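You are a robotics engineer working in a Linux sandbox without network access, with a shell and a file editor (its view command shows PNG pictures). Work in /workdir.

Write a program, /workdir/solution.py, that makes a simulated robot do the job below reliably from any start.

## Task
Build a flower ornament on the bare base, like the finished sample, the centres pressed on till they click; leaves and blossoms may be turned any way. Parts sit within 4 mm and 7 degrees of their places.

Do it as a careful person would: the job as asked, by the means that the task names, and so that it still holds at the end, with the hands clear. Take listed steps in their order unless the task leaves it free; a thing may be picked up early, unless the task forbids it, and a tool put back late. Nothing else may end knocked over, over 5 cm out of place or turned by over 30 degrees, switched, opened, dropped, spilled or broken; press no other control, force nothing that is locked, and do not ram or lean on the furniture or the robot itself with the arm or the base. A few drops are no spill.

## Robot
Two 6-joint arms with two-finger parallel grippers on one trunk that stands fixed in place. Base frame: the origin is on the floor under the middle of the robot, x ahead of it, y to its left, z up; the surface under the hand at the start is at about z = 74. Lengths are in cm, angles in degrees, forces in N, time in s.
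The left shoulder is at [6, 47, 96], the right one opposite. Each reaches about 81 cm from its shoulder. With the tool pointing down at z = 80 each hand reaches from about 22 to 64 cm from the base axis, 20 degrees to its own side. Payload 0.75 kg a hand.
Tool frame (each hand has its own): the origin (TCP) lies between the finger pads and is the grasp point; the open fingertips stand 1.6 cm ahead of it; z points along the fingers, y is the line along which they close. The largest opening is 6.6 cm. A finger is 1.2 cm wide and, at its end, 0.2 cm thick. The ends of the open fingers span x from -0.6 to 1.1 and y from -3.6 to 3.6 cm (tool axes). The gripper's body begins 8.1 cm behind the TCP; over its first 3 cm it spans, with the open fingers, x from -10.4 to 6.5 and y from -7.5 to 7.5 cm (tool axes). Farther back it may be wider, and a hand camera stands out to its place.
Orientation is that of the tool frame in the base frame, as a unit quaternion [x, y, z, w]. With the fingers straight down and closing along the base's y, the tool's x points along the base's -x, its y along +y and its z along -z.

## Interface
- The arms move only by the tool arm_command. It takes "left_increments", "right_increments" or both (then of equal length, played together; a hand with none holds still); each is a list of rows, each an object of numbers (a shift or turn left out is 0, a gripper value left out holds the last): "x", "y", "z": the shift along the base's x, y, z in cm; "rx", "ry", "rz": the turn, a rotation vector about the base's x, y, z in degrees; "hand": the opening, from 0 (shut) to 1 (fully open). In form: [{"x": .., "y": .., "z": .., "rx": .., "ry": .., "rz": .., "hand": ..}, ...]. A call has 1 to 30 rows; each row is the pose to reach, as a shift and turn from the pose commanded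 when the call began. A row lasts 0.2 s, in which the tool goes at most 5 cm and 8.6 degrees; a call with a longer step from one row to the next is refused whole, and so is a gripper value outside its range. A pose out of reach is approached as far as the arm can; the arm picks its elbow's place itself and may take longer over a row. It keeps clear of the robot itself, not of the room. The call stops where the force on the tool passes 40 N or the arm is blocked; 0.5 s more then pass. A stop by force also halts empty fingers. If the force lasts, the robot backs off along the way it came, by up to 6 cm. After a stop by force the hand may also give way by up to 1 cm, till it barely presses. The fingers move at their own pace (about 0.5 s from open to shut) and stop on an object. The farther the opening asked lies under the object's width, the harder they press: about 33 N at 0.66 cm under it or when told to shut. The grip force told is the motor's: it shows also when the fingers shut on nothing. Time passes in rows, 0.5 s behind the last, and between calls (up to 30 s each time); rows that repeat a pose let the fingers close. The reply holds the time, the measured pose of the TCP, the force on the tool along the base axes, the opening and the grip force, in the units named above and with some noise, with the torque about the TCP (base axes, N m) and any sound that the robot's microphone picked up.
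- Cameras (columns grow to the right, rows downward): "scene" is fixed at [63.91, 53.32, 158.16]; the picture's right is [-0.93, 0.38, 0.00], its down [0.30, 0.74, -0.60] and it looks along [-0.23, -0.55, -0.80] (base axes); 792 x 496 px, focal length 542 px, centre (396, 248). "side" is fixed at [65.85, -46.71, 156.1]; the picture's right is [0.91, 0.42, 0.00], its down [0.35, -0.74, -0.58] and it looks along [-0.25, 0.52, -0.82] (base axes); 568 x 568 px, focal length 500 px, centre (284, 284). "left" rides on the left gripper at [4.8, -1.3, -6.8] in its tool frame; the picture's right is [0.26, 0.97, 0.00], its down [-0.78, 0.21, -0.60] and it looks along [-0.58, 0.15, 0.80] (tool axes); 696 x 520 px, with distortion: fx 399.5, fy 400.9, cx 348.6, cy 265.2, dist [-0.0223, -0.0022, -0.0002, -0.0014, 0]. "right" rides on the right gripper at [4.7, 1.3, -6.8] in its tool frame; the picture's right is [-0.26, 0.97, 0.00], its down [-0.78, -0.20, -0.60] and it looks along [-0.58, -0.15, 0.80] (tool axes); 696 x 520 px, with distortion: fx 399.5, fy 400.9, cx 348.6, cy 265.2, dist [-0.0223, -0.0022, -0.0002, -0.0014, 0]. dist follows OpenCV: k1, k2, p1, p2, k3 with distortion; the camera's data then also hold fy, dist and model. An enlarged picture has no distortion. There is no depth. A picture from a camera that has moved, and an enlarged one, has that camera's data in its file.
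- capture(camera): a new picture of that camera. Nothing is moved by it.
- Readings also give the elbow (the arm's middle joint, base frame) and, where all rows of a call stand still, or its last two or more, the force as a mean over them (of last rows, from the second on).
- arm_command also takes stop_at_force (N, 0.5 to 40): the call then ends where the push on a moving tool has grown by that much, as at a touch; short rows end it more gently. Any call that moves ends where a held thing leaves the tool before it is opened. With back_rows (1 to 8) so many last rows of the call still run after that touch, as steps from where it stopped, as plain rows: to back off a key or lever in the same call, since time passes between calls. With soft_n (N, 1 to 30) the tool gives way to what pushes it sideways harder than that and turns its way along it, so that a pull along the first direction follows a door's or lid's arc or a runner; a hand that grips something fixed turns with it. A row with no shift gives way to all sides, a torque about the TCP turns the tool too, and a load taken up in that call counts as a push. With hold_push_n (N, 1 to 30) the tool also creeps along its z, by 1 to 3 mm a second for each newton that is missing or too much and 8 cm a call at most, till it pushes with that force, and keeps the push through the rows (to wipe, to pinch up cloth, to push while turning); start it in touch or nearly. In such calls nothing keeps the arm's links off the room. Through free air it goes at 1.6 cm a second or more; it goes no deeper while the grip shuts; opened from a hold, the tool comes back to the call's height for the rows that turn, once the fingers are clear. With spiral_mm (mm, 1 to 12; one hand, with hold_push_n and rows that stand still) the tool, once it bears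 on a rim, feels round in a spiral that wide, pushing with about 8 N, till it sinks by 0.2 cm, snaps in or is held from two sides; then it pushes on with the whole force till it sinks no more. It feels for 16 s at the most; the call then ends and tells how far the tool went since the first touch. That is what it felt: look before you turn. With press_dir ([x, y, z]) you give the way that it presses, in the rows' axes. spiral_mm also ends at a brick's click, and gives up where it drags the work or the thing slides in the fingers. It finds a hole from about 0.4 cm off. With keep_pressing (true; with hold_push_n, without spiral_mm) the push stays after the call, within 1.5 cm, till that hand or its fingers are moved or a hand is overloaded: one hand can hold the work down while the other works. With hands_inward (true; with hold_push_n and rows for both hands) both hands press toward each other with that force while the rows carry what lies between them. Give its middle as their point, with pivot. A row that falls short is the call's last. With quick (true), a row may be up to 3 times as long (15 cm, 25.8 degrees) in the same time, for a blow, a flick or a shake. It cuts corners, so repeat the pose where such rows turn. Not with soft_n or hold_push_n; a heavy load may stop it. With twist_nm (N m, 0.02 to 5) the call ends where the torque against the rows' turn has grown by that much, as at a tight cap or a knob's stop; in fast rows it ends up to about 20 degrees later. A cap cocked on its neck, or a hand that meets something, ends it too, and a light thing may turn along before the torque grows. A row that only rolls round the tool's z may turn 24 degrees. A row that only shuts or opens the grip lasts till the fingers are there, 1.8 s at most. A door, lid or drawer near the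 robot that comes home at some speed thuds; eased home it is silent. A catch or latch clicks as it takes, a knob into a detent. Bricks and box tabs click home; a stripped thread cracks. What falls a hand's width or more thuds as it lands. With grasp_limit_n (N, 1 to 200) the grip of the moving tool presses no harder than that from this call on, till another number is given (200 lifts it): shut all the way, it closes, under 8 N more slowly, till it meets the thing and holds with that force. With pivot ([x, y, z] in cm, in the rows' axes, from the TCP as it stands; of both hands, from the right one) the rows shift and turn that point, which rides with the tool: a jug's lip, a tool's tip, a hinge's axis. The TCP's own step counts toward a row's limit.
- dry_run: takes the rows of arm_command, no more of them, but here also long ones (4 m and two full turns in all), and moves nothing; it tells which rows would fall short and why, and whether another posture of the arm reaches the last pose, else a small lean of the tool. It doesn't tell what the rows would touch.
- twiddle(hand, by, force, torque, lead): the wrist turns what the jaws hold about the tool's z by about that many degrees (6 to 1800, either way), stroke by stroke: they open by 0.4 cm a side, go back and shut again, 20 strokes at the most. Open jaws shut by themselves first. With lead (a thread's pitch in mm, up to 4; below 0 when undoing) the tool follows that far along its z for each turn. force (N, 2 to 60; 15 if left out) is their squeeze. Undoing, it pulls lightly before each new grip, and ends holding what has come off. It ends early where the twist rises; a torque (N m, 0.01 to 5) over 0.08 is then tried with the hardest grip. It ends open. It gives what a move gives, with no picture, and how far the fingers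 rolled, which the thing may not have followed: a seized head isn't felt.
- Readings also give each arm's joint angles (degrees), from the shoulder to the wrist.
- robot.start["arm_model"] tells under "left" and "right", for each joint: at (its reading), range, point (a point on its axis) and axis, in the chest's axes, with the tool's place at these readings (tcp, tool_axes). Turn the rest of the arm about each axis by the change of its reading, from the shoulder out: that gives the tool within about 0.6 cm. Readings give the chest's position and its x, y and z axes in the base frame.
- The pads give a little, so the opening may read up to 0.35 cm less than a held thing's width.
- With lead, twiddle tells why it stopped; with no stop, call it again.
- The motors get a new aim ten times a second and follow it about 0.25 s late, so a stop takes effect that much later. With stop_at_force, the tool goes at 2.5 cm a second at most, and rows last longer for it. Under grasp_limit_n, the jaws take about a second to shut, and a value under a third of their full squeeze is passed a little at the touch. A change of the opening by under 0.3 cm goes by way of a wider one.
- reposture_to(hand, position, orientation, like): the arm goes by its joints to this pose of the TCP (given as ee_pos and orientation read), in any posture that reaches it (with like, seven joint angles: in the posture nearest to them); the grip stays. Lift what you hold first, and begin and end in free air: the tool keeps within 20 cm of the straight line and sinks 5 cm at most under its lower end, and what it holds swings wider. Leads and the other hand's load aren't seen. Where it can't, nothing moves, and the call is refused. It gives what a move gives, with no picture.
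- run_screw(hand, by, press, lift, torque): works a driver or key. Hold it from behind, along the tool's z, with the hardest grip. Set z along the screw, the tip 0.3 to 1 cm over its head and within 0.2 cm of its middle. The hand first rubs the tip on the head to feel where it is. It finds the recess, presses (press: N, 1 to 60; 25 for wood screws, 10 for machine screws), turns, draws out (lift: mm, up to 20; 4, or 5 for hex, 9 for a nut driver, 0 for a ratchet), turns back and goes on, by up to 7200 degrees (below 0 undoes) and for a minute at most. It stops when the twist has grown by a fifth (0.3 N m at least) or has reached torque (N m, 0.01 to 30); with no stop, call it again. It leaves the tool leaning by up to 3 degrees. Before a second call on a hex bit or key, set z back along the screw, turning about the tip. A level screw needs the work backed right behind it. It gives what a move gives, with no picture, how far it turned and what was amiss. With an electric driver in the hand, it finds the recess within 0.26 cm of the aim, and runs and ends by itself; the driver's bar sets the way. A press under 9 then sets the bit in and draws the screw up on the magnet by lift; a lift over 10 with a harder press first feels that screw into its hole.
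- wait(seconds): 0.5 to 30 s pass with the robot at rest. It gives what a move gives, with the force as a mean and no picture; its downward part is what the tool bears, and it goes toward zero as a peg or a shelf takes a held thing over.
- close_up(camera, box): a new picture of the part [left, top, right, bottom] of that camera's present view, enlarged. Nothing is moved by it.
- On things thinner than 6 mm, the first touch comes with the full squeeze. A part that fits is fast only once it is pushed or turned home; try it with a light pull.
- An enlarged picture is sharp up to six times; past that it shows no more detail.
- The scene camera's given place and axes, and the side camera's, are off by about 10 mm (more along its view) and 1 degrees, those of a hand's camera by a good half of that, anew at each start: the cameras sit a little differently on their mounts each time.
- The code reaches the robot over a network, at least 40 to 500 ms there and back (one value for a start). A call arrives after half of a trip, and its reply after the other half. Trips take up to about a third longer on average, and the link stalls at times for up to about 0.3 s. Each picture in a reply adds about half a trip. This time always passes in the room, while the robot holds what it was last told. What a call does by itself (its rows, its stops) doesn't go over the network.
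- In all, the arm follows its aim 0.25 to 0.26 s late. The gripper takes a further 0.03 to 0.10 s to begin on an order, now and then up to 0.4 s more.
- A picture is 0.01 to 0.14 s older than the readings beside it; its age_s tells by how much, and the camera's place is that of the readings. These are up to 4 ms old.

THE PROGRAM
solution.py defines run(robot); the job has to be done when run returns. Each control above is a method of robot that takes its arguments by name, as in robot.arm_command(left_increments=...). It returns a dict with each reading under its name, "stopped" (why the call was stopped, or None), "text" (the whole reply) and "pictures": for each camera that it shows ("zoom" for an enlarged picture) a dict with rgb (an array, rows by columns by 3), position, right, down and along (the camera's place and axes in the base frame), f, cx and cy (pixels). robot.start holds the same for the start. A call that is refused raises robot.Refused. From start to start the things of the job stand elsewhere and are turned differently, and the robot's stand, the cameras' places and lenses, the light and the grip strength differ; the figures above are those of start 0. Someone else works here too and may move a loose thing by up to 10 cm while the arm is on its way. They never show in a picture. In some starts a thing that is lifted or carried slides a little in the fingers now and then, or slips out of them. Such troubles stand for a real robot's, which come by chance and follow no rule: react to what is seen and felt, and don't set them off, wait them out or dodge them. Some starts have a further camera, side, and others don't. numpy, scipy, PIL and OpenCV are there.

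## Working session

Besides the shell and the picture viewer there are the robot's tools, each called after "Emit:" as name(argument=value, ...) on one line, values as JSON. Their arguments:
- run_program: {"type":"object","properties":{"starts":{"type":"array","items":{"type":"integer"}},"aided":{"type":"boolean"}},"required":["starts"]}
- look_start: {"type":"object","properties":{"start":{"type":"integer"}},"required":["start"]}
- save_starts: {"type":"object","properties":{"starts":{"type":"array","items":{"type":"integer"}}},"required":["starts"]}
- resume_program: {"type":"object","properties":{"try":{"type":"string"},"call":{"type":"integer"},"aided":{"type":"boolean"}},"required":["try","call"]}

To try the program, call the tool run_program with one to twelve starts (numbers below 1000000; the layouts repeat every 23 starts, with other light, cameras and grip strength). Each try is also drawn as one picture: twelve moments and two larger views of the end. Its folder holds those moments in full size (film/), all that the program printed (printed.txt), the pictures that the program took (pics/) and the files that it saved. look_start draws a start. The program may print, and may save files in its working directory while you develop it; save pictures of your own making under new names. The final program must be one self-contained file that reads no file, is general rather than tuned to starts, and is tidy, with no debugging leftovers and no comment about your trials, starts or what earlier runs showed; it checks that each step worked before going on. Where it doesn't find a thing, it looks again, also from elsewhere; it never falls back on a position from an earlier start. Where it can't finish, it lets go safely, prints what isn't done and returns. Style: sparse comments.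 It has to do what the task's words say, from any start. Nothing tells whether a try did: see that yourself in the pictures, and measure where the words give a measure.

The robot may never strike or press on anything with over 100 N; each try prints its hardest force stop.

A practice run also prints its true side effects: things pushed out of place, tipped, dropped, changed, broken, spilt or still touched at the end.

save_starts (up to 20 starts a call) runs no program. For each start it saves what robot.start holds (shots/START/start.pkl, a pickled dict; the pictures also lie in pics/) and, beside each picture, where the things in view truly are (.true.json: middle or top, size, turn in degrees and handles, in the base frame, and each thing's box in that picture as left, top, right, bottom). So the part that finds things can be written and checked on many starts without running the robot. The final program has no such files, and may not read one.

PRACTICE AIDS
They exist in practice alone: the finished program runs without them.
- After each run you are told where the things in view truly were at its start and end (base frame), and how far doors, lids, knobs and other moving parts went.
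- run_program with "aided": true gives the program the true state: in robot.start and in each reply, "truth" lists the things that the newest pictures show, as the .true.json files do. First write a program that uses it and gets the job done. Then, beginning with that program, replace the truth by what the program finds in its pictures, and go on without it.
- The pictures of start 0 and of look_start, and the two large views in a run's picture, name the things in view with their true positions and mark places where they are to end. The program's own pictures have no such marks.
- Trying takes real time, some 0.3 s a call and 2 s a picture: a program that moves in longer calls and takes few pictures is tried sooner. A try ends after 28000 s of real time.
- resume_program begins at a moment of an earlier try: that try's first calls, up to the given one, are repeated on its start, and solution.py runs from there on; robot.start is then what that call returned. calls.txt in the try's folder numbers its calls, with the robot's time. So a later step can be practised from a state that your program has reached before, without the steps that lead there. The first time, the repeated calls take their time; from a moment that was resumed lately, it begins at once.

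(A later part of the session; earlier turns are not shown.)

```bash
cd /workdir && ls src && wc -l src/* && cat src/00_head.py src/10_shapes.py src/20_vision.py
```

```text
00_head.py
10_shapes.py
20_vision.py
30_arm.py
40_calibration.py
45_space.py
50_finding.py
55_bench.py
60_planning.py
70_handling.py
80_job.py
   103 src/00_head.py
   143 src/10_shapes.py
   361 src/20_vision.py
   246 src/30_arm.py
    80 src/40_calibration.py
   154 src/45_space.py
   151 src/50_finding.py
   429 src/55_bench.py
   222 src/60_planning.py
   408 src/70_handling.py
    99 src/80_job.py
  2396 total
"""Builds the clay flower ornament: hearts on the pegs, then stem, leaf, blossom and centre for each flower.

Every part is located by fitting its outline to the pictures. One hand carries it, and both
hand cameras line it up with its place before it is lowered.
"""
import collections
import copy
import functools
import itertools
import math

import cv2
import numpy as np
from scipy.spatial import ConvexHull
from scipy.spatial.transform import Rotation

cv2.setNumThreads(1)

HANDS = ("left", "right")
UP = np.array([0.0, 0.0, 1.0])
TABLE = 74.0


class Failed(Exception):
    """A step did not work out; the caller may look again and retry."""


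# ---------------------------------------------------------------- geometry

def unit(v):
    return np.asarray(v, float) / (np.linalg.norm(v) + 1e-12)


def turn(rotvec):
    angle = math.hypot(*rotvec) + 1e-30
    x, y, z = (float(v) / angle for v in rotvec)
    c, s = math.cos(angle), math.sin(angle)
    k = 1 - c
    return np.array([[c + x * x * k, x * y * k - z * s, x * z * k + y * s],
                     [x * y * k + z * s, c + y * y * k, y * z * k - x * s],
                     [x * z * k - y * s, y * z * k + x * s, c + z * z * k]])


def rotvec(R):
    cosine, axis = (R[0, 0] + R[1, 1] + R[2, 2] - 1) / 2, np.array([R[2, 1] - R[1, 2], R[0, 2] - R[2, 0], R[1, 0] - R[0, 1]]) / 2
    if cosine < -0.9:
        return Rotation.from_matrix(R).as_rotvec()
    sine = math.hypot(*axis) + 1e-30
    return axis * (math.atan2(sine, cosine) / sine)


def yawed(degrees):
    return turn([0, 0, np.radians(degrees)])


def pose(p=(0, 0, 0), R=np.eye(3)):
    T = np.zeros((4, 4))
    T[:3, :3], T[:3, 3], T[3, 3] = R, p, 1
    return T


def inverse(T):
    return pose(-T[:3, :3].T @ T[:3, 3], T[:3, :3].T)


def apply(T, points):
    return np.asarray(points, float) @ T[:3, :3].T + T[:3, 3]


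def shifted(T, d):
    return pose(T[:3, 3] + d, T[:3, :3])


def heading(v):
    return np.degrees(np.arctan2(v[1], v[0]))


def toward(degrees):
    return np.array([np.cos(np.radians(degrees)), np.sin(np.radians(degrees)), 0.0])


def wrap(degrees, period=360.0):
    return (degrees + period / 2) % period - period / 2


def angle_between(a, b):
    return np.degrees(np.arccos(np.clip(unit(a) @ unit(b), -1, 1)))


def swing(a, b):
    """The shortest rotation that takes direction a to direction b."""
    return turn(unit(np.cross(a, b)) * np.radians(angle_between(a, b)))


def flat(v):
    return float(np.hypot(v[0], v[1]))


def tool_axes(azimuth, tilt):
    """Fingers closing level, leaning by tilt from straight down toward the azimuth."""
    z = toward(azimuth) * np.sin(np.radians(tilt)) - UP * np.cos(np.radians(tilt))
    y = toward(azimuth + 90)
    return np.column_stack([np.cross(y, z), y, z])


# ---------------------------------------------------------------- the kit, in cm

class Shape:
    """Convex pieces and hole rims. rough: how far the thing strays from them; grain: step of a search;
    balls and block: stand-ins for keeping clear of it; halo: how much more than itself it is taken to hide."""

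    def __init__(self, pieces, holes=(), balls=(), block=None, rough=0.02, grain=0.12, halo=0.1, exact_from=-np.inf):
        self.pieces, self.holes, self.block = [np.asarray(p, float) for p in pieces], list(holes), block
        self.balls = np.array(balls, float).reshape(-1, 4) if block is None else top_edge(*block)
        self.rough, self.grain, self.halo, self.exact_from = rough, grain, halo, exact_from
        self.cloud = np.vstack([p[::1 + len(p) // 40] for p in self.pieces])
        self.middle = (self.cloud.min(0) + self.cloud.max(0)) / 2
        self.radius = np.linalg.norm(self.cloud - self.middle, axis=1).max()
        self.faces = [np.unique(ConvexHull(p).equations.round(4), axis=0) for p in self.pieces]


def ring(radius, z, x=0.0, y=0.0, n=32):
    a = np.arange(n) * 2 * np.pi / n
    return np.column_stack([x + radius * np.cos(a), y + radius * np.sin(a), np.full(n, z)])


def lathe(*profile):
    return np.vstack([ring(r, z) for r, z in profile])


def square(side, z):
    return np.array([(x * side / 2, y * side / 2, z) for x in (-1, 1) for y in (-1, 1)])


def arc(x, y, a, b, first, last, n):
    t = np.radians(np.linspace(first, last, n))
    return np.column_stack([x + a * np.cos(t), y + b * np.sin(t)])


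def slab(length, width, height):
    a = np.linspace(-0.5, 0.5, 15)
    rim = [(u * length, v * width) for u in a for v in (-0.5, 0.5)] + [(v * length, u * width) for u in a for v in (-0.5, 0.5)]
    return np.array([(x, y, z) for x, y in rim for z in (0, height)])


def top_edge(length, width, height):
    ends = square(1, height) * [length, width, 1]
    sides = [np.linspace(ends[i], ends[j], int(flat(ends[i] - ends[j]) / 1.2) + 2) for i, j in ((0, 1), (1, 3), (3, 2), (2, 0))]
    return np.pad(np.vstack(sides), ((0, 0), (0, 1)))


def pillow(border, *levels):
    """A flat convex piece: its border, counter-clockwise, is drawn in by some way at each height."""
    border = np.asarray(border, float)
    along = np.roll(border, -1, 0) - np.roll(border, 1, 0)
    outward = np.column_stack([along[:, 1], -along[:, 0]]) / np.linalg.norm(along, axis=1)[:, None]
    return np.vstack([np.column_stack([border - inset * outward, np.full(len(border), z)]) for inset, z in levels])


def blossom_shape():
    petal = pillow(np.vstack([arc(1.849, 0, 1.02, 1.128, -108, 108, 17), [(0.8, 0.75), (0, 0), (0.8, -0.75)]]),
                   (0.06, 0), (0, 0.15), (0, 0.84), (0.06, 0.96), (0.25, 1.06))
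    rim = np.vstack([ring(2.3, 0.55, n=15), ring(1.2, 0.55, n=6)])
    return Shape([petal @ yawed(72 * k).T for k in range(5)], [ring(0.329, 1.0, n=20)],
                 [(*p, 0.58) for p in rim], rough=0.025)


def leaf_shape():
    quarter = [(2.843, 0.02), (2.7, 0.166), (2.2, 0.448), (1.5, 0.7), (0.9, 0.914), (0.45, 1.085), (0, 1.152)]
    half = quarter + [(-x, y) for x, y in quarter[-2::-1]]
    return Shape([pillow(half + [(-x, -y) for x, y in half], (0.06, 0), (0, 0.11), (0, 0.8), (0.155, 0.88))],
                 [ring(0.641, 0.942, n=24)], [(x, y, 0.5, 0.55) for x, y in ((0, 0.6), (0, -0.6), (1.2, 0), (-1.2, 0), (2.3, 0), (-2.3, 0))])


def heart_shape():
    lobe = pillow(np.vstack([arc(1.103, 0.638, 1.061, 1.021, -35, 170, 19), [(-0.3, 0), (0, -1.688), (1.331, -0.609)]]),
                  (0.05, 0), (0, 0.11), (0, 0.99), (0.05, 1.1), (0.25, 1.15))
    tip = pillow([(0.03, -1.88), (0.45, -1.28), (-0.45, -1.28), (-0.03, -1.88)], (0.05, 0.02), (0, 0.11), (0, 0.99), (0.1, 1.09))
    return Shape([lobe, lobe * [-1, 1, 1], tip], [square(0.866, 1.145)],
                 [(s * x, y, 0.6, 0.6) for x, y in ((1.55, 0.6), (0.9, 1.05), (0.9, -0.3), (0.1, -1.25)) for s in (1, -1)])


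def stem_shape(length):
    collar, shoulder = length - COLLAR, length - SHOULDER
    return Shape([lathe((0.5, 0), (0.584, 0.09), (0.584, collar - 0.3)),
                  lathe((0.584, collar - 0.59), (0.883, collar - 0.3), (0.883, collar)),
                  lathe((0.584, collar), (0.584, shoulder - 0.085), (0.5, shoulder)),
                  lathe((0.286, shoulder), (0.286, length - 0.095), (0.19, length))],
                 balls=[(0, 0, z, 0.6) for z in np.linspace(0.6, length - 0.6, int(length))] + [(0, 0, collar - 0.2, 0.9)],
                 rough=0.012, grain=0.08)


@functools.lru_cache(64)
def gripper(opening):
    """Both fingers in the tool frame; only their last 3.5 cm are exact."""
    tip = np.array([(0.92, 0.01, 1.66), (-0.08, 0.01, 1.66), (0.92, 0.15, 1.66), (-0.08, 0.15, 1.66),
                    (1.82, 0.45, -3), (-1.79, 0.47, -3), (1.82, 2.22, -3), (-1.79, 1.6, -3)])
    root = np.array([(x, y, z) for x, z in ((1.7, -2.3), (2.9, -3.8), (3.1, -5.5), (-1.6, -2.5), (-2.7, -5.5))
                     for y in (0.45 - 0.09 * (z + 3), 2.2 - 0.3 * (z + 3))])
    return Shape([piece * [1, side, 1] + [0, side * opening / 2, 0] for piece in (tip, root) for side in (1, -1)],
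                 rough=0.012, grain=0.06, exact_from=-1.8)


def hand_boxes(opening, side):
    """The hand as boxes in the tool frame, fingertips first: low corner, high corner, and how much each is padded."""
    y, eye, boxes = opening / 2, 1.35 * side, []
    for x0, x1, y0, y1, z0, z1, pad in ((-0.3, 1.0, 0, 0.45, 0.9, 1.6, 0), (-0.65, 1.15, 0.05, 0.8, 0, 0.9, 0), (-1.05, 1.35, 0.15, 1.2, -1, 0, 0.05),
                                        (-1.5, 1.6, 0.25, 1.6, -2.2, -1, 0.1), (-1.9, 1.9, 0.35, 2.0, -3.4, -2.2, 0.1),
                                        (-2.4, 2.25, 0.45, 2.3, -4.5, -3.4, 0.1), (-2.6, 2.6, 0.45, 2.4, -7.3, -4.5, 0.1)):
        boxes += [(x0, y + y0, z0, x1, y + y1, z1, pad), (x0, -y - y1, z0, x1, -y - y0, z1, pad)]
    boxes += [(-2.2, -7.5, -10, 2, 7.5, -7.4, 0.4), (-10.4, -2.4, -13, -3, 2.4, -9.3, 0.6), (-2.8, -3, -23, 2.8, 3, -11, 0.7),
              (-3, -4.5, -12.5, 3.3, 4.5, -9, 0.4), (2, eye - 0.5, -8.4, 4.5, eye + 0.5, -7.7, 0.3), (5.4, eye - 0.4, -7.6, 5.4, eye + 0.4, -7.6, 1.35)]
    boxes = np.array(boxes, float)
    return boxes[:, :3], boxes[:, 3:6], boxes[:, 6]


def corners(low, high):
    return np.where((np.arange(8)[:, None] >> np.arange(3)) % 2, high[..., None, :], low[..., None, :])


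# hue from, hue to, saturation where it begins to count and where it counts fully
COLOURS = {"clay": (8, 27, 0.28, 0.42), "green": (72, 140, 0.16, 0.28), "pink": (322, 356, 0.12, 0.24),
           "blue": (195, 222, 0.18, 0.32), "purple": (262, 305, 0.12, 0.24), "red": (345, 368, 0.35, 0.52),
           "orange": (20, 38, 0.50, 0.64), "yellow": (36, 60, 0.40, 0.58), "wood": (28, 52, 0.18, 0.32)}

BASE_TOP, FOOT, PEG_TOP = 3.0, 0.9, 4.2
COLLAR, SHOULDER, BLOSSOM_HEIGHT = 4.86, 1.89, 1.04
# as on the sample: the hole in the base, the stem's length and the blossom's colour; the peg and its heart
FLOWERS = [((3.5, 2.3), 9.6, "white"), ((-10.5, 2.3), 11.6, "pink"), ((10.5, 2.7), 13.6, "purple"), ((-3.5, 2.7), 15.6, "blue")]
HEARTS = [((-7.0, -2.27), "red"), ((7.0, -2.27), "orange")]

BASE = Shape([slab(28, 10.6, BASE_TOP)], [ring(0.64, BASE_TOP, *hole) for hole, _, _ in FLOWERS],
             block=(28, 10.6, BASE_TOP), rough=0.015, grain=0.3, halo=-0.02)
PEG = Shape([np.vstack([square(0.8, 0), square(0.8, 1.11), square(0.62, PEG_TOP - BASE_TOP)])], balls=[(0, 0, 0.7, 0.6)],
            rough=0.012, grain=0.08, exact_from=0.1)
RACK = Shape([slab(21.6, 4.3, BASE_TOP)], block=(22, 4.7, BASE_TOP), halo=0.15)
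SOCKET = Shape([slab(5.4, 5.4, BASE_TOP)], halo=0.15)
STAND = Shape([slab(36, 120, 6)], block=(36, 120, 6.1))
PALM = Shape(corners(*hand_boxes(0, 0)[:2])[14:17], halo=0.3)
LINK = Shape([square(7, -3).tolist() + square(7, 33).tolist()])
LENGTHS = [length for _, length, _ in FLOWERS]
SHAPES = {**{length: stem_shape(length) for length in LENGTHS}, "blossom": blossom_shape(), "leaf": leaf_shape(), "heart": heart_shape(),
          "centre": Shape([lathe((0.861, 0), (0.941, 0.074), (0.938, 0.851), (0.836, 1.148), (0.45, 1.34), (0.1, 1.4))],
                          balls=[(0, 0, 0.6, 0.95)], grain=0.08)}
# after how many degrees each kind looks the same again; 0 for the round ones
PERIOD = {"blossom": 72, "leaf": 180, "heart": 360, "centre": 0, "stem": 0}


# ---------------------------------------------------------------- outline fitting

def doubt(shift, angle, about=(0, 0, 0)):
    """Covariance of a pose in its own axes, from deviations in cm and in degrees about a point."""
    root = np.diag(np.r_[np.broadcast_to(shift, 3), np.radians(np.broadcast_to(angle, 3))])
    root[:3, 3:] = np.cross(about, root[3:, 3:]).T
    return root @ root.T


def difference(A, B):
    D = inverse(A) @ B
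    return np.r_[D[:3, 3], rotvec(D[:3, :3])]


class Body:
    """A frame whose pose relative to its parent is uncertain (with a covariance) or given (without)."""

    def __init__(self, local, covariance=None, parent=None, shape=None, colour=None):
        self.local, self.prior = np.array(local), np.array(local)
        self.parent, self.shape, self.colour = parent, shape, colour
        self.covariance = self.spread = covariance

    @property
    def origin(self):
        return self

    @property
    def T(self):
        return self.local if self.parent is None else self.parent.T @ self.local

    def chain(self):
        return [self] + (self.parent.chain() if self.parent else [])

    def assume(self, local, covariance):
        self.local, self.prior, self.covariance = np.array(local), np.array(local), covariance


class Twin(Body):
    """A held part as one view saw it: the same place in the hand, wherever the hand has gone since."""
    origin = None
    local = property(lambda self: self.origin.local)
    covariance = property(lambda self: self.origin.covariance)

    def __init__(self, part):
        self.origin, self.parent, self.shape, self.colour = part, part.parent, part.shape, part.colour


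class View:
    """An undistorted picture, seen from the body of its camera."""

    def __init__(self, picture, camera, gain, blockers=()):
        self.camera, self.blockers = camera, list(blockers)
        self.f, self.centre = picture["f"], np.array([picture["cx"], picture["cy"]], float)
        self.picture, self.gain, self.cache = picture, np.float32(gain / 255), {}
        self.size = np.array(picture["rgb"].shape[1::-1])

    @property
    def rgb(self):
        if "rgb" not in self.cache:
            raw = self.picture["rgb"].astype(np.float32)
            gain = self.gain + (self.gain.max() - self.gain) * ramp(raw, 200, 250)  # glare has lost its colour cast
            self.cache["rgb"] = cv2.GaussianBlur(raw * gain, (0, 0), 0.8)
        return self.cache["rgb"]

    @property
    def hsv(self):
        if "hsv" not in self.cache:
            self.cache["hsv"] = cv2.cvtColor(self.rgb, cv2.COLOR_RGB2HSV)
        return self.cache["hsv"]

    @property
    def feature(self):
        """Brightness and two colour contrasts, in which edges are sought."""
        if "feature" not in self.cache:
            r, g, b = cv2.split(np.sqrt(self.rgb + 0.02))
            self.cache["feature"] = cv2.merge([(r + g + b) / 3, 1.3 * (r - g), 0.9 * (g - b)])
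        return self.cache["feature"]

    def project(self, points):
        local = apply(inverse(self.camera.T), points)
        depth = local[..., 2]
        return self.centre + self.f * local[..., :2] / np.maximum(depth, 0.1)[..., None], depth

    def rays(self, uv):
        xy = (np.asarray(uv, float) - self.centre) / self.f
        return np.concatenate([xy, np.ones_like(xy[..., :1])], -1) @ self.camera.T[:3, :3].T

    def on_plane(self, uv, height):
        origin, rays = self.camera.T[:3, 3], self.rays(uv)
        return origin + rays * ((height - origin[2]) / np.minimum(rays[..., 2], -1e-3))[..., None]

    def inside(self, uv, margin=0):
        return np.all((uv >= margin) & (uv <= self.size - 1 - margin), -1)

    def likeness(self, colour):
        """How well each pixel matches a colour, from 0 to 1."""
        if colour not in self.cache:
            h, s, v = cv2.split(self.hsv)
            if colour == "white":
                m = ramp(s, 0.34, 0.22) * ramp(v, 0.25, 0.45)
            elif colour == "dark":
                m = ramp(v, 0.9, 0.1)
            elif colour == "glare":
                m = ramp(self.picture["rgb"].max(2).astype(np.float32), 215, 235)
            else:
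                low, high, dull, vivid = COLOURS[colour]
                off = np.abs(wrap(h - (low + high) / 2)) - (high - low) / 2
                m = ramp(off, 8, 0) * ramp(s, dull, vivid) * ramp(s * v, 0.02, 0.05)
            self.cache[colour] = m.astype(np.float32)
        return self.cache[colour]

    def edges(self, shrink):
        """Edge strength across eight directions, in a picture made smaller."""
        if shrink not in self.cache:
            small = cv2.resize(self.feature, None, fx=1 / shrink, fy=1 / shrink, interpolation=cv2.INTER_AREA)
            gx, gy = (cv2.Sobel(small, cv2.CV_32F, *d) / 4 for d in ((1, 0), (0, 1)))
            total = np.sqrt((gx * gx + gy * gy).sum(2))
            maps = []
            for a in np.arange(8) * np.pi / 8:
                across = np.linalg.norm(gx * np.float32(np.cos(a)) + gy * np.float32(np.sin(a)), axis=2)
                maps.append(cv2.GaussianBlur((across / (total + 1e-6)) ** 6 * total / (total + 0.05), (0, 0), 0.8))
            self.cache[shrink] = np.array(maps)
        return self.cache[shrink]


def ramp(x, zero, one):
    return np.clip((x - zero) / (one - zero), 0, 1)


def pick_pixels(image, uv):
    uv = uv.astype(np.float32)
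    return cv2.remap(image, uv[..., 0], uv[..., 1], cv2.INTER_LINEAR, borderMode=cv2.BORDER_REPLICATE)


class Patch:
    """The picture of one convex piece of a body."""

    def __init__(self, view, points):
        uv, depth = view.project(points)
        front = depth > 0.8
        self.seen = front.sum() > 2
        if not self.seen:
            return
        uv, depth, points = uv[front], depth[front], points[front]
        order = cv2.convexHull(uv.astype(np.float32), returnPoints=False)[:, 0]
        self.uv, self.depth, self.points = uv[order], depth[order], points[order]
        self.side = np.roll(self.uv, -1, 0) - self.uv
        self.length = np.linalg.norm(self.side, axis=1) + 1e-9
        self.normal = np.column_stack([self.side[:, 1], -self.side[:, 0]]) / self.length[:, None]
        self.offset = (self.normal * self.uv).sum(1)
        self.seen = len(order) > 2 and bool(np.all(self.uv.max(0) > -200) and np.all(self.uv.min(0) < view.size + 200))

    def distance(self, uv):
        return (uv @ self.normal.T - self.offset).max(1)

    def border(self, step):
        ends = np.cumsum(self.length)
        along = np.arange(step / 2, min(ends[-1], 4000 * step), step)
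        i = np.searchsorted(ends, along)
        j = (i + 1) % len(ends)
        t = 1 - (ends[i] - along) / self.length[i]
        w = t / self.depth[j] / (t / self.depth[j] + (1 - t) / self.depth[i])
        points = self.points[i] + w[:, None] * (self.points[j] - self.points[i])
        return points, self.uv[i] + t[:, None] * self.side[i], self.normal[i]


def patches(view, body):
    T = body.T
    return [p for p in (Patch(view, apply(T, piece)) for piece in body.shape.pieces) if p.seen]


def hidden(view, body, points):
    """Which of these points lie behind another body."""
    covered, origin = np.zeros(len(points), bool), view.camera.T[:3, 3]
    far = np.linalg.norm(points - origin, axis=1)
    rays = (points - origin) / far[:, None]
    others = [(other.T, other.shape) for other in view.blockers if body is None or other.origin is not body.origin]
    middles = np.reshape([T[:3, :3] @ shape.middle + T[:3, 3] for T, shape in others], (-1, 3)) - origin
    depth = middles @ rays.T
    apart = (middles ** 2).sum(1)[:, None] - depth ** 2 + (depth - np.clip(depth, 0, far)) ** 2
    close = apart < (np.array([shape.radius for _, shape in others])[:, None] + 0.5) ** 2
    for k in np.flatnonzero(close.any(1)):
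        (T, shape), near = others[k], np.flatnonzero(close[k])
        eye, along = apply(inverse(T), origin), rays[near] @ T[:3, :3]
        for faces in shape.faces:
            slope = along @ faces[:, :3].T
            at = (shape.halo - faces[:, :3] @ eye - faces[:, 3]) / np.where(np.abs(slope) < 1e-9, 1e-9, slope)
            enter, leave = np.where(slope < -1e-9, at, 0).max(1), np.where(slope < -1e-9, np.inf, at).min(1)
            covered[near] |= (enter < leave) & (enter < far[near]) & (leave > 1)
    return covered


def outline(view, body, step=5.0, margin=4):
    """Visible border samples of a body: points, pixels, outward normals, and whether they rim a hole."""
    own, T = patches(view, body), body.T
    eye = apply(inverse(T), view.camera.T[:3, 3])
    holes = [Patch(view, apply(T, rim)) for rim in body.shape.holes if unit(eye - rim.mean(0))[2] > 0.12]
    found = [np.zeros((0, 8))]
    for p in own + [h for h in holes if h.seen]:
        is_hole = p not in own
        points, uv, normal = p.border(step / 2 if is_hole else step)
        keep = view.inside(uv, margin) & ((points - T[:3, 3]) @ T[:3, 2] > body.shape.exact_from)
        for other in own:
            if other is not p and not is_hole:
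                keep &= other.distance(uv + normal) > 0
        found.append(np.column_stack([points, uv, normal, np.full(len(uv), is_hole)])[keep])
    found = np.vstack(found)
    found = found[~hidden(view, body, found[:, :3])]
    return found[:, :3], found[:, 3:5], found[:, 5:7], found[:, 7] > 0


def seek_edges(view, body, uv, normal, is_hole, reach):
    """The offset along each normal of the edge that best fits the body's colour, and its quality."""
    stride = max(1.0, reach / 12)
    n = int(np.ceil(reach / stride)) + 3
    s = np.arange(-n, n + 1) * stride
    line = uv[:, None] + s[None, :, None] * normal[:, None]
    feature, like = pick_pixels(view.feature, line), pick_pixels(view.likeness(body.colour), line)
    change = feature[:, 2:] - feature[:, :-2]
    strength = np.linalg.norm(change, axis=2)
    g = strength[:, 2:-2]
    inner, outer = (like[:, :-6] + like[:, 1:-5]) / 2, (like[:, 6:] + like[:, 5:-1]) / 2
    if body.colour == "white":
        fits = (0.25 + 0.75 * inner) * np.where(change[:, 2:-2, 0] < 0, 1.0, 0.6)
    elif body.colour == "dark":
        fits = np.where(change[:, 2:-2, 0] > 0, 1.0, 0.1)
    else:
        fits = (0.06 + 0.94 * inner) * (1 - 0.7 * outer)
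    fits[is_hole] = ((0.3 + 0.7 * outer) * np.where(change[:, 2:-2, 0] > 0, 1.0, 0.3))[is_hole]
    peak = (g >= strength[:, 1:-3]) & (g >= strength[:, 3:-1]) & view.inside(line[:, 3:-3], 2)
    quality = fits * peak * ramp(g, 0.008, 0.04) * (0.6 + 0.4 * ramp(g, 0.04, 0.25))
    best = np.argmax(quality * np.exp(-0.7 * (s[3:-3] / reach) ** 2), 1)
    row = np.arange(len(uv))
    before, at, after = (strength[row, best + k] for k in (1, 2, 3))
    fraction = np.clip(0.5 * (after - before) / np.maximum(2 * at - before - after, 1e-6), -0.5, 0.5)
    return s[best + 3] + fraction * stride, quality[row, best]


def leverage(free, body, points, slope):
    """How the points of a body move along their slopes when each free body moves."""
    J = np.zeros((len(points), 6 * len(free)))
    for b in body.chain():
        if b.origin in free:
            T, k = b.T, 6 * free.index(b.origin)
            J[:, k:k + 6] = np.hstack([slope @ T[:3, :3], np.cross(points - T[:3, 3], slope) @ T[:3, :3]])
    return J


def adjust(matches, steps=3, also=()):
    """Moves the free bodies so that matched points land on their edges; gives them and their joint covariance."""
    ends = [b for m in matches for b in (m["body"], m["view"].camera)] + list(also)
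    free = list(dict.fromkeys(b.origin for end in ends for b in end.chain() if b.covariance is not None))
    for _ in range(steps):
        H, g = np.zeros((6 * len(free),) * 2), np.zeros(6 * len(free))
        for i, b in enumerate(free):
            k, J = slice(6 * i, 6 * i + 6), np.eye(6)
            J[:3, :3] = b.prior[:3, :3].T @ b.local[:3, :3]
            pull = J.T @ np.linalg.inv(b.covariance)
            H[k, k] += pull @ J
            g[k] += pull @ difference(b.prior, b.local)
        for m in matches:
            view, points, normal = m["view"], apply(m["body"].T, m["points"]), m["normal"]
            uv, depth = view.project(points)
            error = ((uv - m["target"]) * normal).sum(1)
            slope = np.column_stack([view.f * normal, -((uv - view.centre) * normal).sum(1)])
            slope = slope @ view.camera.T[:3, :3].T / depth[:, None]
            J = leverage(free, m["body"], points, slope) - leverage(free, view.camera, points, slope)
            w = m["weight"] / (1 + (error / m["scale"]) ** 2) ** 2
            H += J.T @ (J * w[:, None])
            g += J.T @ (w * error)
        spread = np.linalg.inv(H)
        step = -spread @ g
        for i, b in enumerate(free):
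            k = slice(6 * i, 6 * i + 6)
            b.local, b.spread = b.local @ pose(step[k][:3], turn(step[k][3:])), spread[k, k]
    return free, spread


def fit(pairs, slack=(0.4, 0.25, 0.15, 0.08, 0.05), earlier=()):
    """Fits the bodies to their pictures together, and gives the matches; slack is how far each pass seeks, in cm."""
    for far in slack:
        matches = []
        for view, body in pairs:
            points, uv, normal, is_hole = outline(view, body)
            if len(uv) < 4:
                continue
            px = view.f / view.project(points)[1]
            rough = np.where(is_hole, 0.012, body.shape.rough)
            reach = float(np.clip(np.median(px) * max(far, 2 * body.shape.rough), 2.5, 60))
            offset, quality = seek_edges(view, body, uv, normal, is_hole, reach)
            noise = np.hypot(0.5, rough * px)
            share = np.minimum(1, np.where(is_hole, 10.0, 5.0) / (0.6 * px))
            matches.append(dict(view=view, body=body, points=apply(inverse(body.T), points), normal=normal,
                                target=uv + offset[:, None] * normal, weight=quality * share / noise ** 2,
                                scale=np.maximum(2.2 * noise, 0.9 * far * px)))
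        if matches:
            adjust(matches + list(earlier))
    return matches


def agreement(view, body, around=None):
    """The share of the visible outline (or of that around a point) that lies on a fitting edge, and its length in cm."""
    found = outline(view, body, 3.0)
    points, uv, normal, is_hole = found if around is None else (a[np.linalg.norm(found[0] - around, axis=1) < 3.4] for a in found)
    if len(uv) < 6:
        return 0.0, 0.0
    px = view.f / view.project(points)[1]
    near = np.hypot(1.3, 2.2 * body.shape.rough * px)
    offset, quality = seek_edges(view, body, uv, normal, is_hole, max(2.5, 1.5 * float(np.median(near))))
    length = np.where(is_hole, 1.5, 3.0) / px
    return float(np.average((np.abs(offset) < near) * ramp(quality, 0.08, 0.35), weights=length)), float(length.sum())


def silhouette(view, body, shrink=1):
    mask = np.zeros(tuple(np.round(view.size[::-1] / shrink).astype(int)), np.uint8)
    for p in patches(view, body):
        corners = np.clip((p.uv + 0.5) / shrink - 0.5, -3e4, 3e4)
        cv2.fillConvexPoly(mask, np.round(corners * 16).astype(np.int32), 1, shift=4)
    return mask


def scan(view, body, radius, yaws=(0,)):
    """Seeks the body within radius cm of its place, at these turns, and moves it to the best match."""
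    start = body.local.copy()
    px = view.f / max(2.0, np.median(view.project(apply(body.T, body.shape.cloud))[1]))
    shrink = int(np.clip(round(px * body.shape.grain), 1, 12))
    edges = view.edges(shrink)
    height, width = edges.shape[1:]
    like = cv2.resize(view.likeness(body.colour), (width, height), interpolation=cv2.INTER_AREA)
    n = int(min(radius * px / shrink + 2, 90))
    stack = np.pad(np.concatenate([edges, like[None]]), ((0, 0), (n + 4,) * 2, (n + 4,) * 2))
    windows = np.lib.stride_tricks.sliding_window_view(stack, (2 * n + 1, 2 * n + 1), (1, 2))
    dy, dx = np.mgrid[-n:n + 1, -n:n + 1]
    penalty = 0.12 * (dx * dx + dy * dy) / n ** 2
    best = (-1.0, None)
    for yaw in yaws:
        body.local = start @ pose(R=yawed(yaw))
        points, uv, normal, is_hole = outline(view, body, 2.0 * shrink, 0)
        if len(uv) < 8:
            continue
        bins = np.round(np.arctan2(normal[:, 1], normal[:, 0]) / (np.pi / 8)).astype(int) % 8
        chosen = np.arange(0, len(uv), 1 + len(uv) // 100)
        rim, score = chosen[~is_hole[chosen]], 0.0
        terms = [(rim, 8, -2.0, 0.3)] if body.colour == "white" else [(rim, 8, -2.0, 0.7), (rim, 8, 2.0, -0.45)]
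        for i, layer, out, weight in [(chosen, bins[chosen], 0.0, 1.0)] + terms:
            x, y = np.clip(np.round((uv[i] + 0.5) / shrink + 3.5 + out * normal[i]).astype(int), 0, (width + 7, height + 7)).T
            score = score + weight * windows[layer, y, x].sum(0)
        score = score / len(chosen) - penalty
        k = np.unravel_index(np.argmax(score), score.shape)
        if score[k] > best[0]:
            match = dict(view=view, body=body, points=apply(inverse(body.T), points), normal=normal,
                         target=uv + shrink * np.array([dx[k], dy[k]]), scale=1e4,
                         weight=np.full(len(uv), 30.0 / len(uv) / shrink ** 2))
            best = (float(score[k]), yaw, match)
    body.local = start
    if best[1] is not None:
        body.local, body.prior = start @ pose(R=yawed(best[1])), body.prior @ pose(R=yawed(best[1]))
        adjust([best[2]])
    return best[0]
```

```bash
cd /workdir && cat src/30_arm.py src/40_calibration.py
```

```text
# ---------------------------------------------------------------- arm kinematics

class Kinematics:
    """Joints in radians: waist, shoulder, elbow, forearm roll, wrist pitch, wrist roll."""

    def __init__(self, model, chest):
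        real = [i for i, (low, high) in enumerate(model["range"]) if high > low]
        self.real = real
        self.limits = np.radians(model["range"])[real]
        at, point = np.radians(model["at"])[real], np.array(model["point"])[real] + chest
        self.side = float(np.sign(model["axis"][0][2]))
        self.shoulder = point[1]
        upper, fore = point[2] - point[1], point[4] - point[2]
        self.upper, self.fore = np.linalg.norm(upper), np.linalg.norm(fore)
        self.hand = np.linalg.norm(np.array(model["tcp"]) + chest - point[4])
        self.kink = np.arctan2(upper @ toward(np.degrees(self.side * at[0])), upper[2]) - at[1]

    def frames(self, q):
        """The tool's pose, and a point on each joint's axis with that axis."""
        R = turn([0, 0, self.side * q[0]])
        pitch = R[:, 1]
        elbow = self.shoulder + self.upper * (R @ [np.sin(q[1] + self.kink), 0, np.cos(q[1] + self.kink)])
        R = R @ turn([0, q[1] + q[2] - np.pi / 2, 0])
        wrist, along = elbow + self.fore * R[:, 0], R[:, 0]
        R = R @ turn([self.side * q[3], 0, 0])
        bend = R[:, 1]
        R = R @ turn([0, q[4], 0]) @ turn([self.side * q[5], 0, 0])
        tool = pose(wrist + self.hand * R[:, 0], np.column_stack([-R[:, 2], R[:, 1], R[:, 0]]))
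        points = np.array([self.shoulder, self.shoulder, elbow, wrist, wrist, wrist])
        return tool, points, np.array([self.side * UP, pitch, pitch, self.side * along, bend, self.side * R[:, 0]])

    def forward(self, q):
        return self.frames(q)[0]

    def jacobian(self, q):
        tool, points, axes = self.frames(q)
        return np.vstack([np.cross(axes, tool[:3, 3] - points).T, axes.T])

    def solve(self, T, near=None):
        """Joints for a tool pose, elbow up, with the wrist nearest to a posture; None where out of reach."""
        w = T[:3, 3] - self.hand * T[:3, 2] - self.shoulder
        far = np.linalg.norm(w)
        if not 8 < far < self.upper + self.fore - 0.3:
            return None
        lift = np.arccos((self.upper ** 2 + far ** 2 - self.fore ** 2) / (2 * self.upper * far))
        inner = np.arccos((self.upper ** 2 + self.fore ** 2 - far ** 2) / (2 * self.upper * self.fore))
        waist, shoulder = np.arctan2(w[1], w[0]), np.arctan2(flat(w), w[2]) - lift - self.kink
        elbow = np.pi - inner + self.kink
        M = (turn([0, 0, waist]) @ turn([0, shoulder + elbow - np.pi / 2, 0])).T @ np.column_stack([T[:3, 2], T[:3, 1], -T[:3, 0]])
        q = np.array([self.side * waist, shoulder, elbow, self.side * np.arctan2(M[1, 0], -M[2, 0]),
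                      np.arccos(np.clip(M[0, 0], -1, 1)), self.side * np.arctan2(M[0, 1], M[0, 2])])
        flipped = np.r_[q[:3], wrap(q[3] + np.pi, 2 * np.pi), -q[4], wrap(q[5] + np.pi, 2 * np.pi)]
        return min(q, flipped, key=lambda j: abs(j[3] - (0 if near is None else near[3])))

    def load(self, q):
        """Roughly the torque of the arm's own weight on each joint, in N m."""
        tool, points, axes = self.frames(q)
        masses = ((0.8, (points[1] + points[2]) / 2, 1), (0.75, (points[2] + points[3]) / 2, 2),
                  (0.9, 0.55 * points[3] + 0.45 * tool[:3, 3], 5))
        return sum(-0.098 * kg * (np.cross(at - points, UP) * axes).sum(1) * (np.arange(6) <= last) for kg, at, last in masses)


def camera_pose(picture):
    u, _, v = np.linalg.svd(np.column_stack([picture["right"], picture["down"], picture["along"]]))
    return pose(picture["position"], u @ v)


def moved_by(x):
    return pose(x[:3], turn(x[3:]))


class Arm:
    """One arm: its true pose from the readings, and commands that make up for sag and joint friction."""
    SAG = np.radians([0, 0.16, 0.11, 0.3, 0.4, 0])
    BAND = np.radians([0.2, 0.65, 0.45, 0.2, 0.2, 0.25])
    GIVE = np.radians([0.8, 0.24, 0.24, 1.0, 0.5, 1.0])
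    # deviations of the calibration: six joint offsets, flex of four joints, the camera's mount
    UNSURE = np.r_[np.radians([1.5, 1.0, 1.0, 3.0, 3.0, 3.0, 0.05, 0.1, 0.3, 0.3]), 0.5, 0.5, 1.0, np.radians([0.7] * 3)]

    def __init__(self, robot, hand):
        self.robot, self.hand = robot, hand
        self.kin = Kinematics(robot.start["arm_model"][hand], np.array(robot.start["chest position"]))
        self.fix, self.tension = np.zeros(16), np.zeros(6)
        self.note(robot.start)
        self.nominal_mount = inverse(self.read) @ camera_pose(robot.start["pictures"][hand])
        self.aim, self.trust, self.held, self.width, self.heard = None, 0.0, None, 0.0, ""
        self.anchor = self.frame = None

    def bodies(self):
        """Fingers and palm as they stand. Their frame hangs on an anchor, which takes up the arm's error hereabouts."""
        T = self.T
        if self.anchor is None or np.linalg.norm(difference(self.anchor.prior, T) * [1, 1, 1, 30, 30, 30]) > 14:
            self.anchor, self.frame = Body(T, doubt(0.25, 0.4)), None
        local = inverse(self.anchor.prior) @ T
        if self.frame is None or np.abs(self.frame.prior - local).max() > 0.02:
            self.frame = Body(local, doubt(0.02, 0.08), self.anchor)
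        if self.held:
            self.held.parent = self.frame
        _, elbow, wrist = self.kin.frames(self.joints)[1][1:4]
        links = [Body(pose(a, swing(UP, b - a)), shape=LINK) for a, b in ((self.kin.shoulder, elbow), (elbow, wrist))]
        return [Body(np.eye(4), None, self.frame, shape) for shape in (gripper(round(self.opening, 2)), PALM)] + links

    @property
    def bias(self):
        """Takes the tool's pose by the readings to that by the latest pictures."""
        return self.frame.T @ inverse(self.anchor.prior @ self.frame.prior)

    def note(self, reply):
        self.read = pose(reply[self.hand + "_ee_pos"], Rotation.from_quat(reply[self.hand + "_orientation"]).as_matrix())
        self.q = np.radians(reply[self.hand + "_joint angles"])[self.kin.real]
        self.opening = reply[self.hand + "_opening"]
        self.force = np.array(reply.get(self.hand + "_mean force", reply[self.hand + "_contact_force"]))

    @staticmethod
    def offsets(load, fix):
        return fix[:6] + np.r_[0, fix[6:10], 0] * load

    def true(self, read, q):
        """The true pose of the tool, from the readings of its pose and of the joints."""
        return read @ inverse(self.kin.forward(q)) @ self.kin.forward(q + self.offsets(self.kin.load(q), self.fix))

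    @property
    def T(self):
        return self.true(self.read, self.q)

    @property
    def mount(self):
        return self.nominal_mount @ moved_by(self.fix[10:])

    @property
    def joints(self):
        """The true joint angles; the tool's pose is read more finely than the joints themselves."""
        rough = self.q + self.offsets(self.kin.load(self.q), self.fix)
        fine = self.kin.solve(self.T, rough)
        return rough if fine is None or abs(rough[4]) < 0.12 else fine

    @property
    def holding(self):
        return self.held is not None and self.opening > (0.7 if self.held.length else 1.4)

    @property
    def clicked(self):
        """Whether a snap has been heard, and no pop of it coming undone."""
        return self.heard.rfind("snap") > self.heard.rfind("pop")

    def command_for(self, joints, tension):
        load = self.kin.load(joints)
        return joints - self.offsets(load, self.fix) - self.SAG * load + tension

    def send(self, commands, opening=None, **options):
        """Plays joint commands as rows; the first command is the one that holds now."""
        poses = [self.kin.forward(commands[0])]
        for a, b in zip(commands, commands[1:]):
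            for n in range(1, 80):
                more = [self.kin.forward(a + (b - a) * (i + 1) / n) for i in range(n)]
                steps = np.array([difference(A, B) for A, B in zip(poses[-1:] + more, more)])
                if (np.linalg.norm(steps[:, :3], axis=1).max() < 4.0 and np.linalg.norm(steps[:, 3:], axis=1).max() < 0.14
                        and np.abs(b - a).max() < 0.17 * n):
                    break
            poses += more
        self.aim = commands[-1]
        for first in range(0, len(poses) - 1, 30):
            origin, rows = poses[first], []
            for T in poses[first + 1:first + 31]:
                values = np.r_[T[:3, 3] - origin[:3, 3], np.degrees(rotvec(T[:3, :3] @ origin[:3, :3].T))]
                rows.append(dict(zip(("x", "y", "z", "rx", "ry", "rz"), values.tolist())))
                if opening is not None:
                    rows[-1]["hand"] = float(np.clip(opening / 6.6, 0, 1))
            reply = self.robot.arm_command(**{self.hand + "_increments": rows}, **options)
            self.note(reply)
            self.heard += " ".join(line for line in reply["text"].splitlines() if line.startswith("heard"))
            if "heard" in reply["text"] or reply["stopped"]: log("  !", self.hand, reply["stopped"], reply["text"].splitlines()[-1], self.opening)  #D
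            if reply["stopped"]:
                self.aim, self.tension = None, np.zeros(6)
                raise Failed(f"the {self.hand} arm was stopped: {reply['stopped']}")

    def command_now(self):
        """The joint command that holds now: as it was sent, corrected by where the arm came to rest."""
        implied = self.command_for(self.joints, self.tension)
        return implied if self.aim is None else implied + self.trust * (self.aim - implied)

    def follow(self, path, opening=None, rest=0, gently=False):
        """Moves through true joint postures. gently: each joint first takes up its slack."""
        start = last = self.joints
        commands = [self.command_now()]
        for joints in path:
            step = joints - last
            before, self.tension = self.tension, np.where(np.abs(step) > 3e-4, np.sign(step) * self.BAND, self.tension)
            if gently and len(commands) == 1 and np.any(before * self.tension <= 0):
                commands += [self.command_for(last, self.tension)] * 2
            commands.append(self.command_for(joints, self.tension))
            last = joints
        self.trust = 0.4 if np.abs(last - start).max() < 0.06 else 0.0
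        self.send(commands + commands[-1:] * rest, opening)

    def line(self, goal, step=1.0):
        """The joint postures along a straight line from the present pose."""
        T, joints, path = self.T, self.joints, []
        way, spin = goal[:3, 3] - T[:3, 3], rotvec(goal[:3, :3] @ T[:3, :3].T)
        n = int(max(np.linalg.norm(way), 25 * np.linalg.norm(spin)) / step) + 1
        for i in range(1, n + 1):
            joints = self.kin.solve(pose(T[:3, 3] + way * i / n, turn(spin * i / n) @ T[:3, :3]), joints)
            if joints is None:
                raise Failed("out of reach")
            path.append(joints)
        return path

    def slide(self, goal, step=1.0, rest=1):
        self.follow(self.line(goal, step), rest=rest, gently=True)

    def descend(self, goal, drop, rise):
        """Comes straight down by drop to a pose, each joint always from the same side; rise: goes up there first."""
        high, low = (self.kin.solve(shifted(goal, up * UP), self.joints) for up in (drop, 0))
        if high is None or low is None:
            raise Failed("out of reach")
        now, self.trust = self.command_now(), 1.0
        self.tension = np.where(low - high > -1e-6, self.BAND, -self.BAND)
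        down = [self.command_for(joints, self.tension) for joints in np.linspace(high, low, int(drop / 0.35) + 2)]
        self.send([now] + [self.command_for(high, -1.2 * self.tension)] * 3 * rise + down + down[-1:])

    def grip(self, opening, newtons=200):
        self.send([self.command_now()] * 2, opening, grasp_limit_n=newtons)

    def rest(self):
        self.send([self.command_now()] * 2)

    def press(self, forces):
        """Adds these downward forces one after the other till a click is heard, and takes them away again."""
        now, bend = self.command_now(), self.GIVE * (self.kin.jacobian(self.joints)[:3].T @ -UP) / 100
        self.aim = now
        for newtons in forces:
            if not self.clicked:
                self.send([self.aim, (self.aim + now + bend * newtons) / 2] + [now + bend * newtons] * 2)
                log("  press", newtons, self.T[:3, 3], self.force)  #D
        self.send([self.aim, (self.aim + now) / 2, now - bend, now - bend])

    def settle(self, goal, point, side, height, tries=5):
        """Nudges the arm till a point of the tool is at its goal, and gives what is left of the way."""
        for attempt in range(tries + 1):
            miss = apply(goal, point) - apply(self.T, point)
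            turned = np.degrees(np.linalg.norm(difference(goal, self.T)[3:]))
            if attempt == tries or (flat(miss) < side and abs(miss[2]) < height and turned < 1.5):
                return miss
            self.follow(self.line(goal, 0.5), rest=1, gently=flat(miss) > 0.4 or abs(miss[2]) > 0.4)


# ---------------------------------------------------------------- calibration

def whitener(covariance):
    return np.linalg.inv(np.linalg.cholesky(covariance))


class Calibration:
    """Finds the joint offsets and camera mounts of both arms from their pictures of the base and the fingers."""

    def __init__(self, arms, base):
        self.arms, self.base, self.guess = list(arms), base.copy(), base.copy()
        self.views, self.fingers = [], {}

    def add_view(self, arm, picture, camera):
        """camera: a body that was fitted to the base at its present estimate."""
        read = camera_pose(picture) @ inverse(arm.nominal_mount) @ inverse(arm.kin.forward(arm.q))
        self.views.append((arm, read, arm.q, arm.kin.load(arm.q), inverse(self.base) @ camera.T,
                           whitener(camera.spread + doubt(0.03, 0.1))))

    def add_fingers(self, arm, camera):
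        self.fingers[arm] = (camera.local, whitener(camera.spread + doubt(0.02, 0.2)))

    def solve(self):
        def unpack(x):
            fixes = {arm: x[3 + 16 * i:19 + 16 * i] * Arm.UNSURE for i, arm in enumerate(self.arms)}
            return self.guess @ pose([3 * x[0], 3 * x[1], 0], yawed(3 * x[2])), fixes

        def errors(x):
            base, fixes = unpack(x)
            mounts = {arm: arm.nominal_mount @ moved_by(fixes[arm][10:]) for arm in self.arms}
            rows = [white @ difference(base @ seen, read @ arm.kin.forward(q + arm.offsets(load, fixes[arm])) @ mounts[arm])
                    for arm, read, q, load, seen, white in self.views]
            return np.array(rows + [white @ difference(seen, mounts[arm]) for arm, (seen, white) in self.fingers.items()])

        shift = difference(self.guess, self.base)
        x = np.r_[shift[:2] / 3, np.degrees(shift[5]) / 3, np.concatenate([arm.fix / Arm.UNSURE for arm in self.arms])]
        for step in range(4):
            e = errors(x)
            J = np.stack([(errors(x + 1e-4 * d) - e) / 1e-4 for d in np.eye(len(x))], -1).reshape(-1, len(x))
            w = np.repeat(1 / (1 + (e ** 2).sum(1) / 16 * (step > 0)), 6)
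            x = x - np.linalg.solve(J.T @ (J * w[:, None]) + np.eye(len(x)), J.T @ (w * e.ravel()) + x)
        self.base, fixes = unpack(x)
        for arm in self.arms:
            arm.fix = fixes[arm]
        return np.linalg.norm(errors(x), axis=1)


def white_balance(picture):
    """Gains that turn the table to a middle grey."""
    view = View(picture, Body(camera_pose(picture)), np.ones(3))
    spots = np.array([(x, y, TABLE) for x in np.arange(22, 68, 0.7) for y in np.arange(-30, 30, 0.7)])
    uv, depth = view.project(spots)
    uv = uv[view.inside(uv, 2) & (depth > 1)].astype(int)
    colours = cv2.blur(view.rgb, (3, 3))[uv[:, 1], uv[:, 0]] + 0.004 if len(uv) > 200 else view.rgb[::8, ::8].reshape(-1, 3) + 0.004
    colours = colours[colours.mean(1) > 0.6 * np.percentile(colours.mean(1), 50)]
    tint = np.log(colours / colours.mean(1, keepdims=True))
    for keep in (70, 60):
        off = np.linalg.norm(tint - np.median(tint, 0), axis=1)
        near = off <= np.percentile(off, keep)
        colours, tint = colours[near], tint[near]
    return 0.5 / np.median(colours.mean(1)) / np.exp(np.median(tint, 0))


def fit_fingers(arm, pictures, opening):
    """The camera's place in the tool frame, from the fingers in the mean of several pictures."""
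    mean = np.mean([p["rgb"] / np.median(p["rgb"]) for p in pictures], 0) * 128
    picture, best = dict(pictures[0], rgb=mean), None
    fingers, camera = Body(np.eye(4), shape=gripper(opening), colour="dark"), Body(arm.mount)
    view = View(picture, camera, np.ones(3))
    for depth in np.arange(-2.4, 2.5, 0.6):
        view.camera = Body(arm.nominal_mount @ pose([0, 0, depth]), doubt((0.5, 0.5, 1.0), 0.7))
        scan(view, fingers, 1.8)
        view.camera.prior = arm.nominal_mount
        fit([(view, fingers)], (0.4, 0.3, 0.2, 0.1, 0.05, 0.03))
        score, length = agreement(view, fingers)
        if length > 6 and (best is None or score > best[0]):
            best = (score, view.camera)
    return best or (0.0, None)
```

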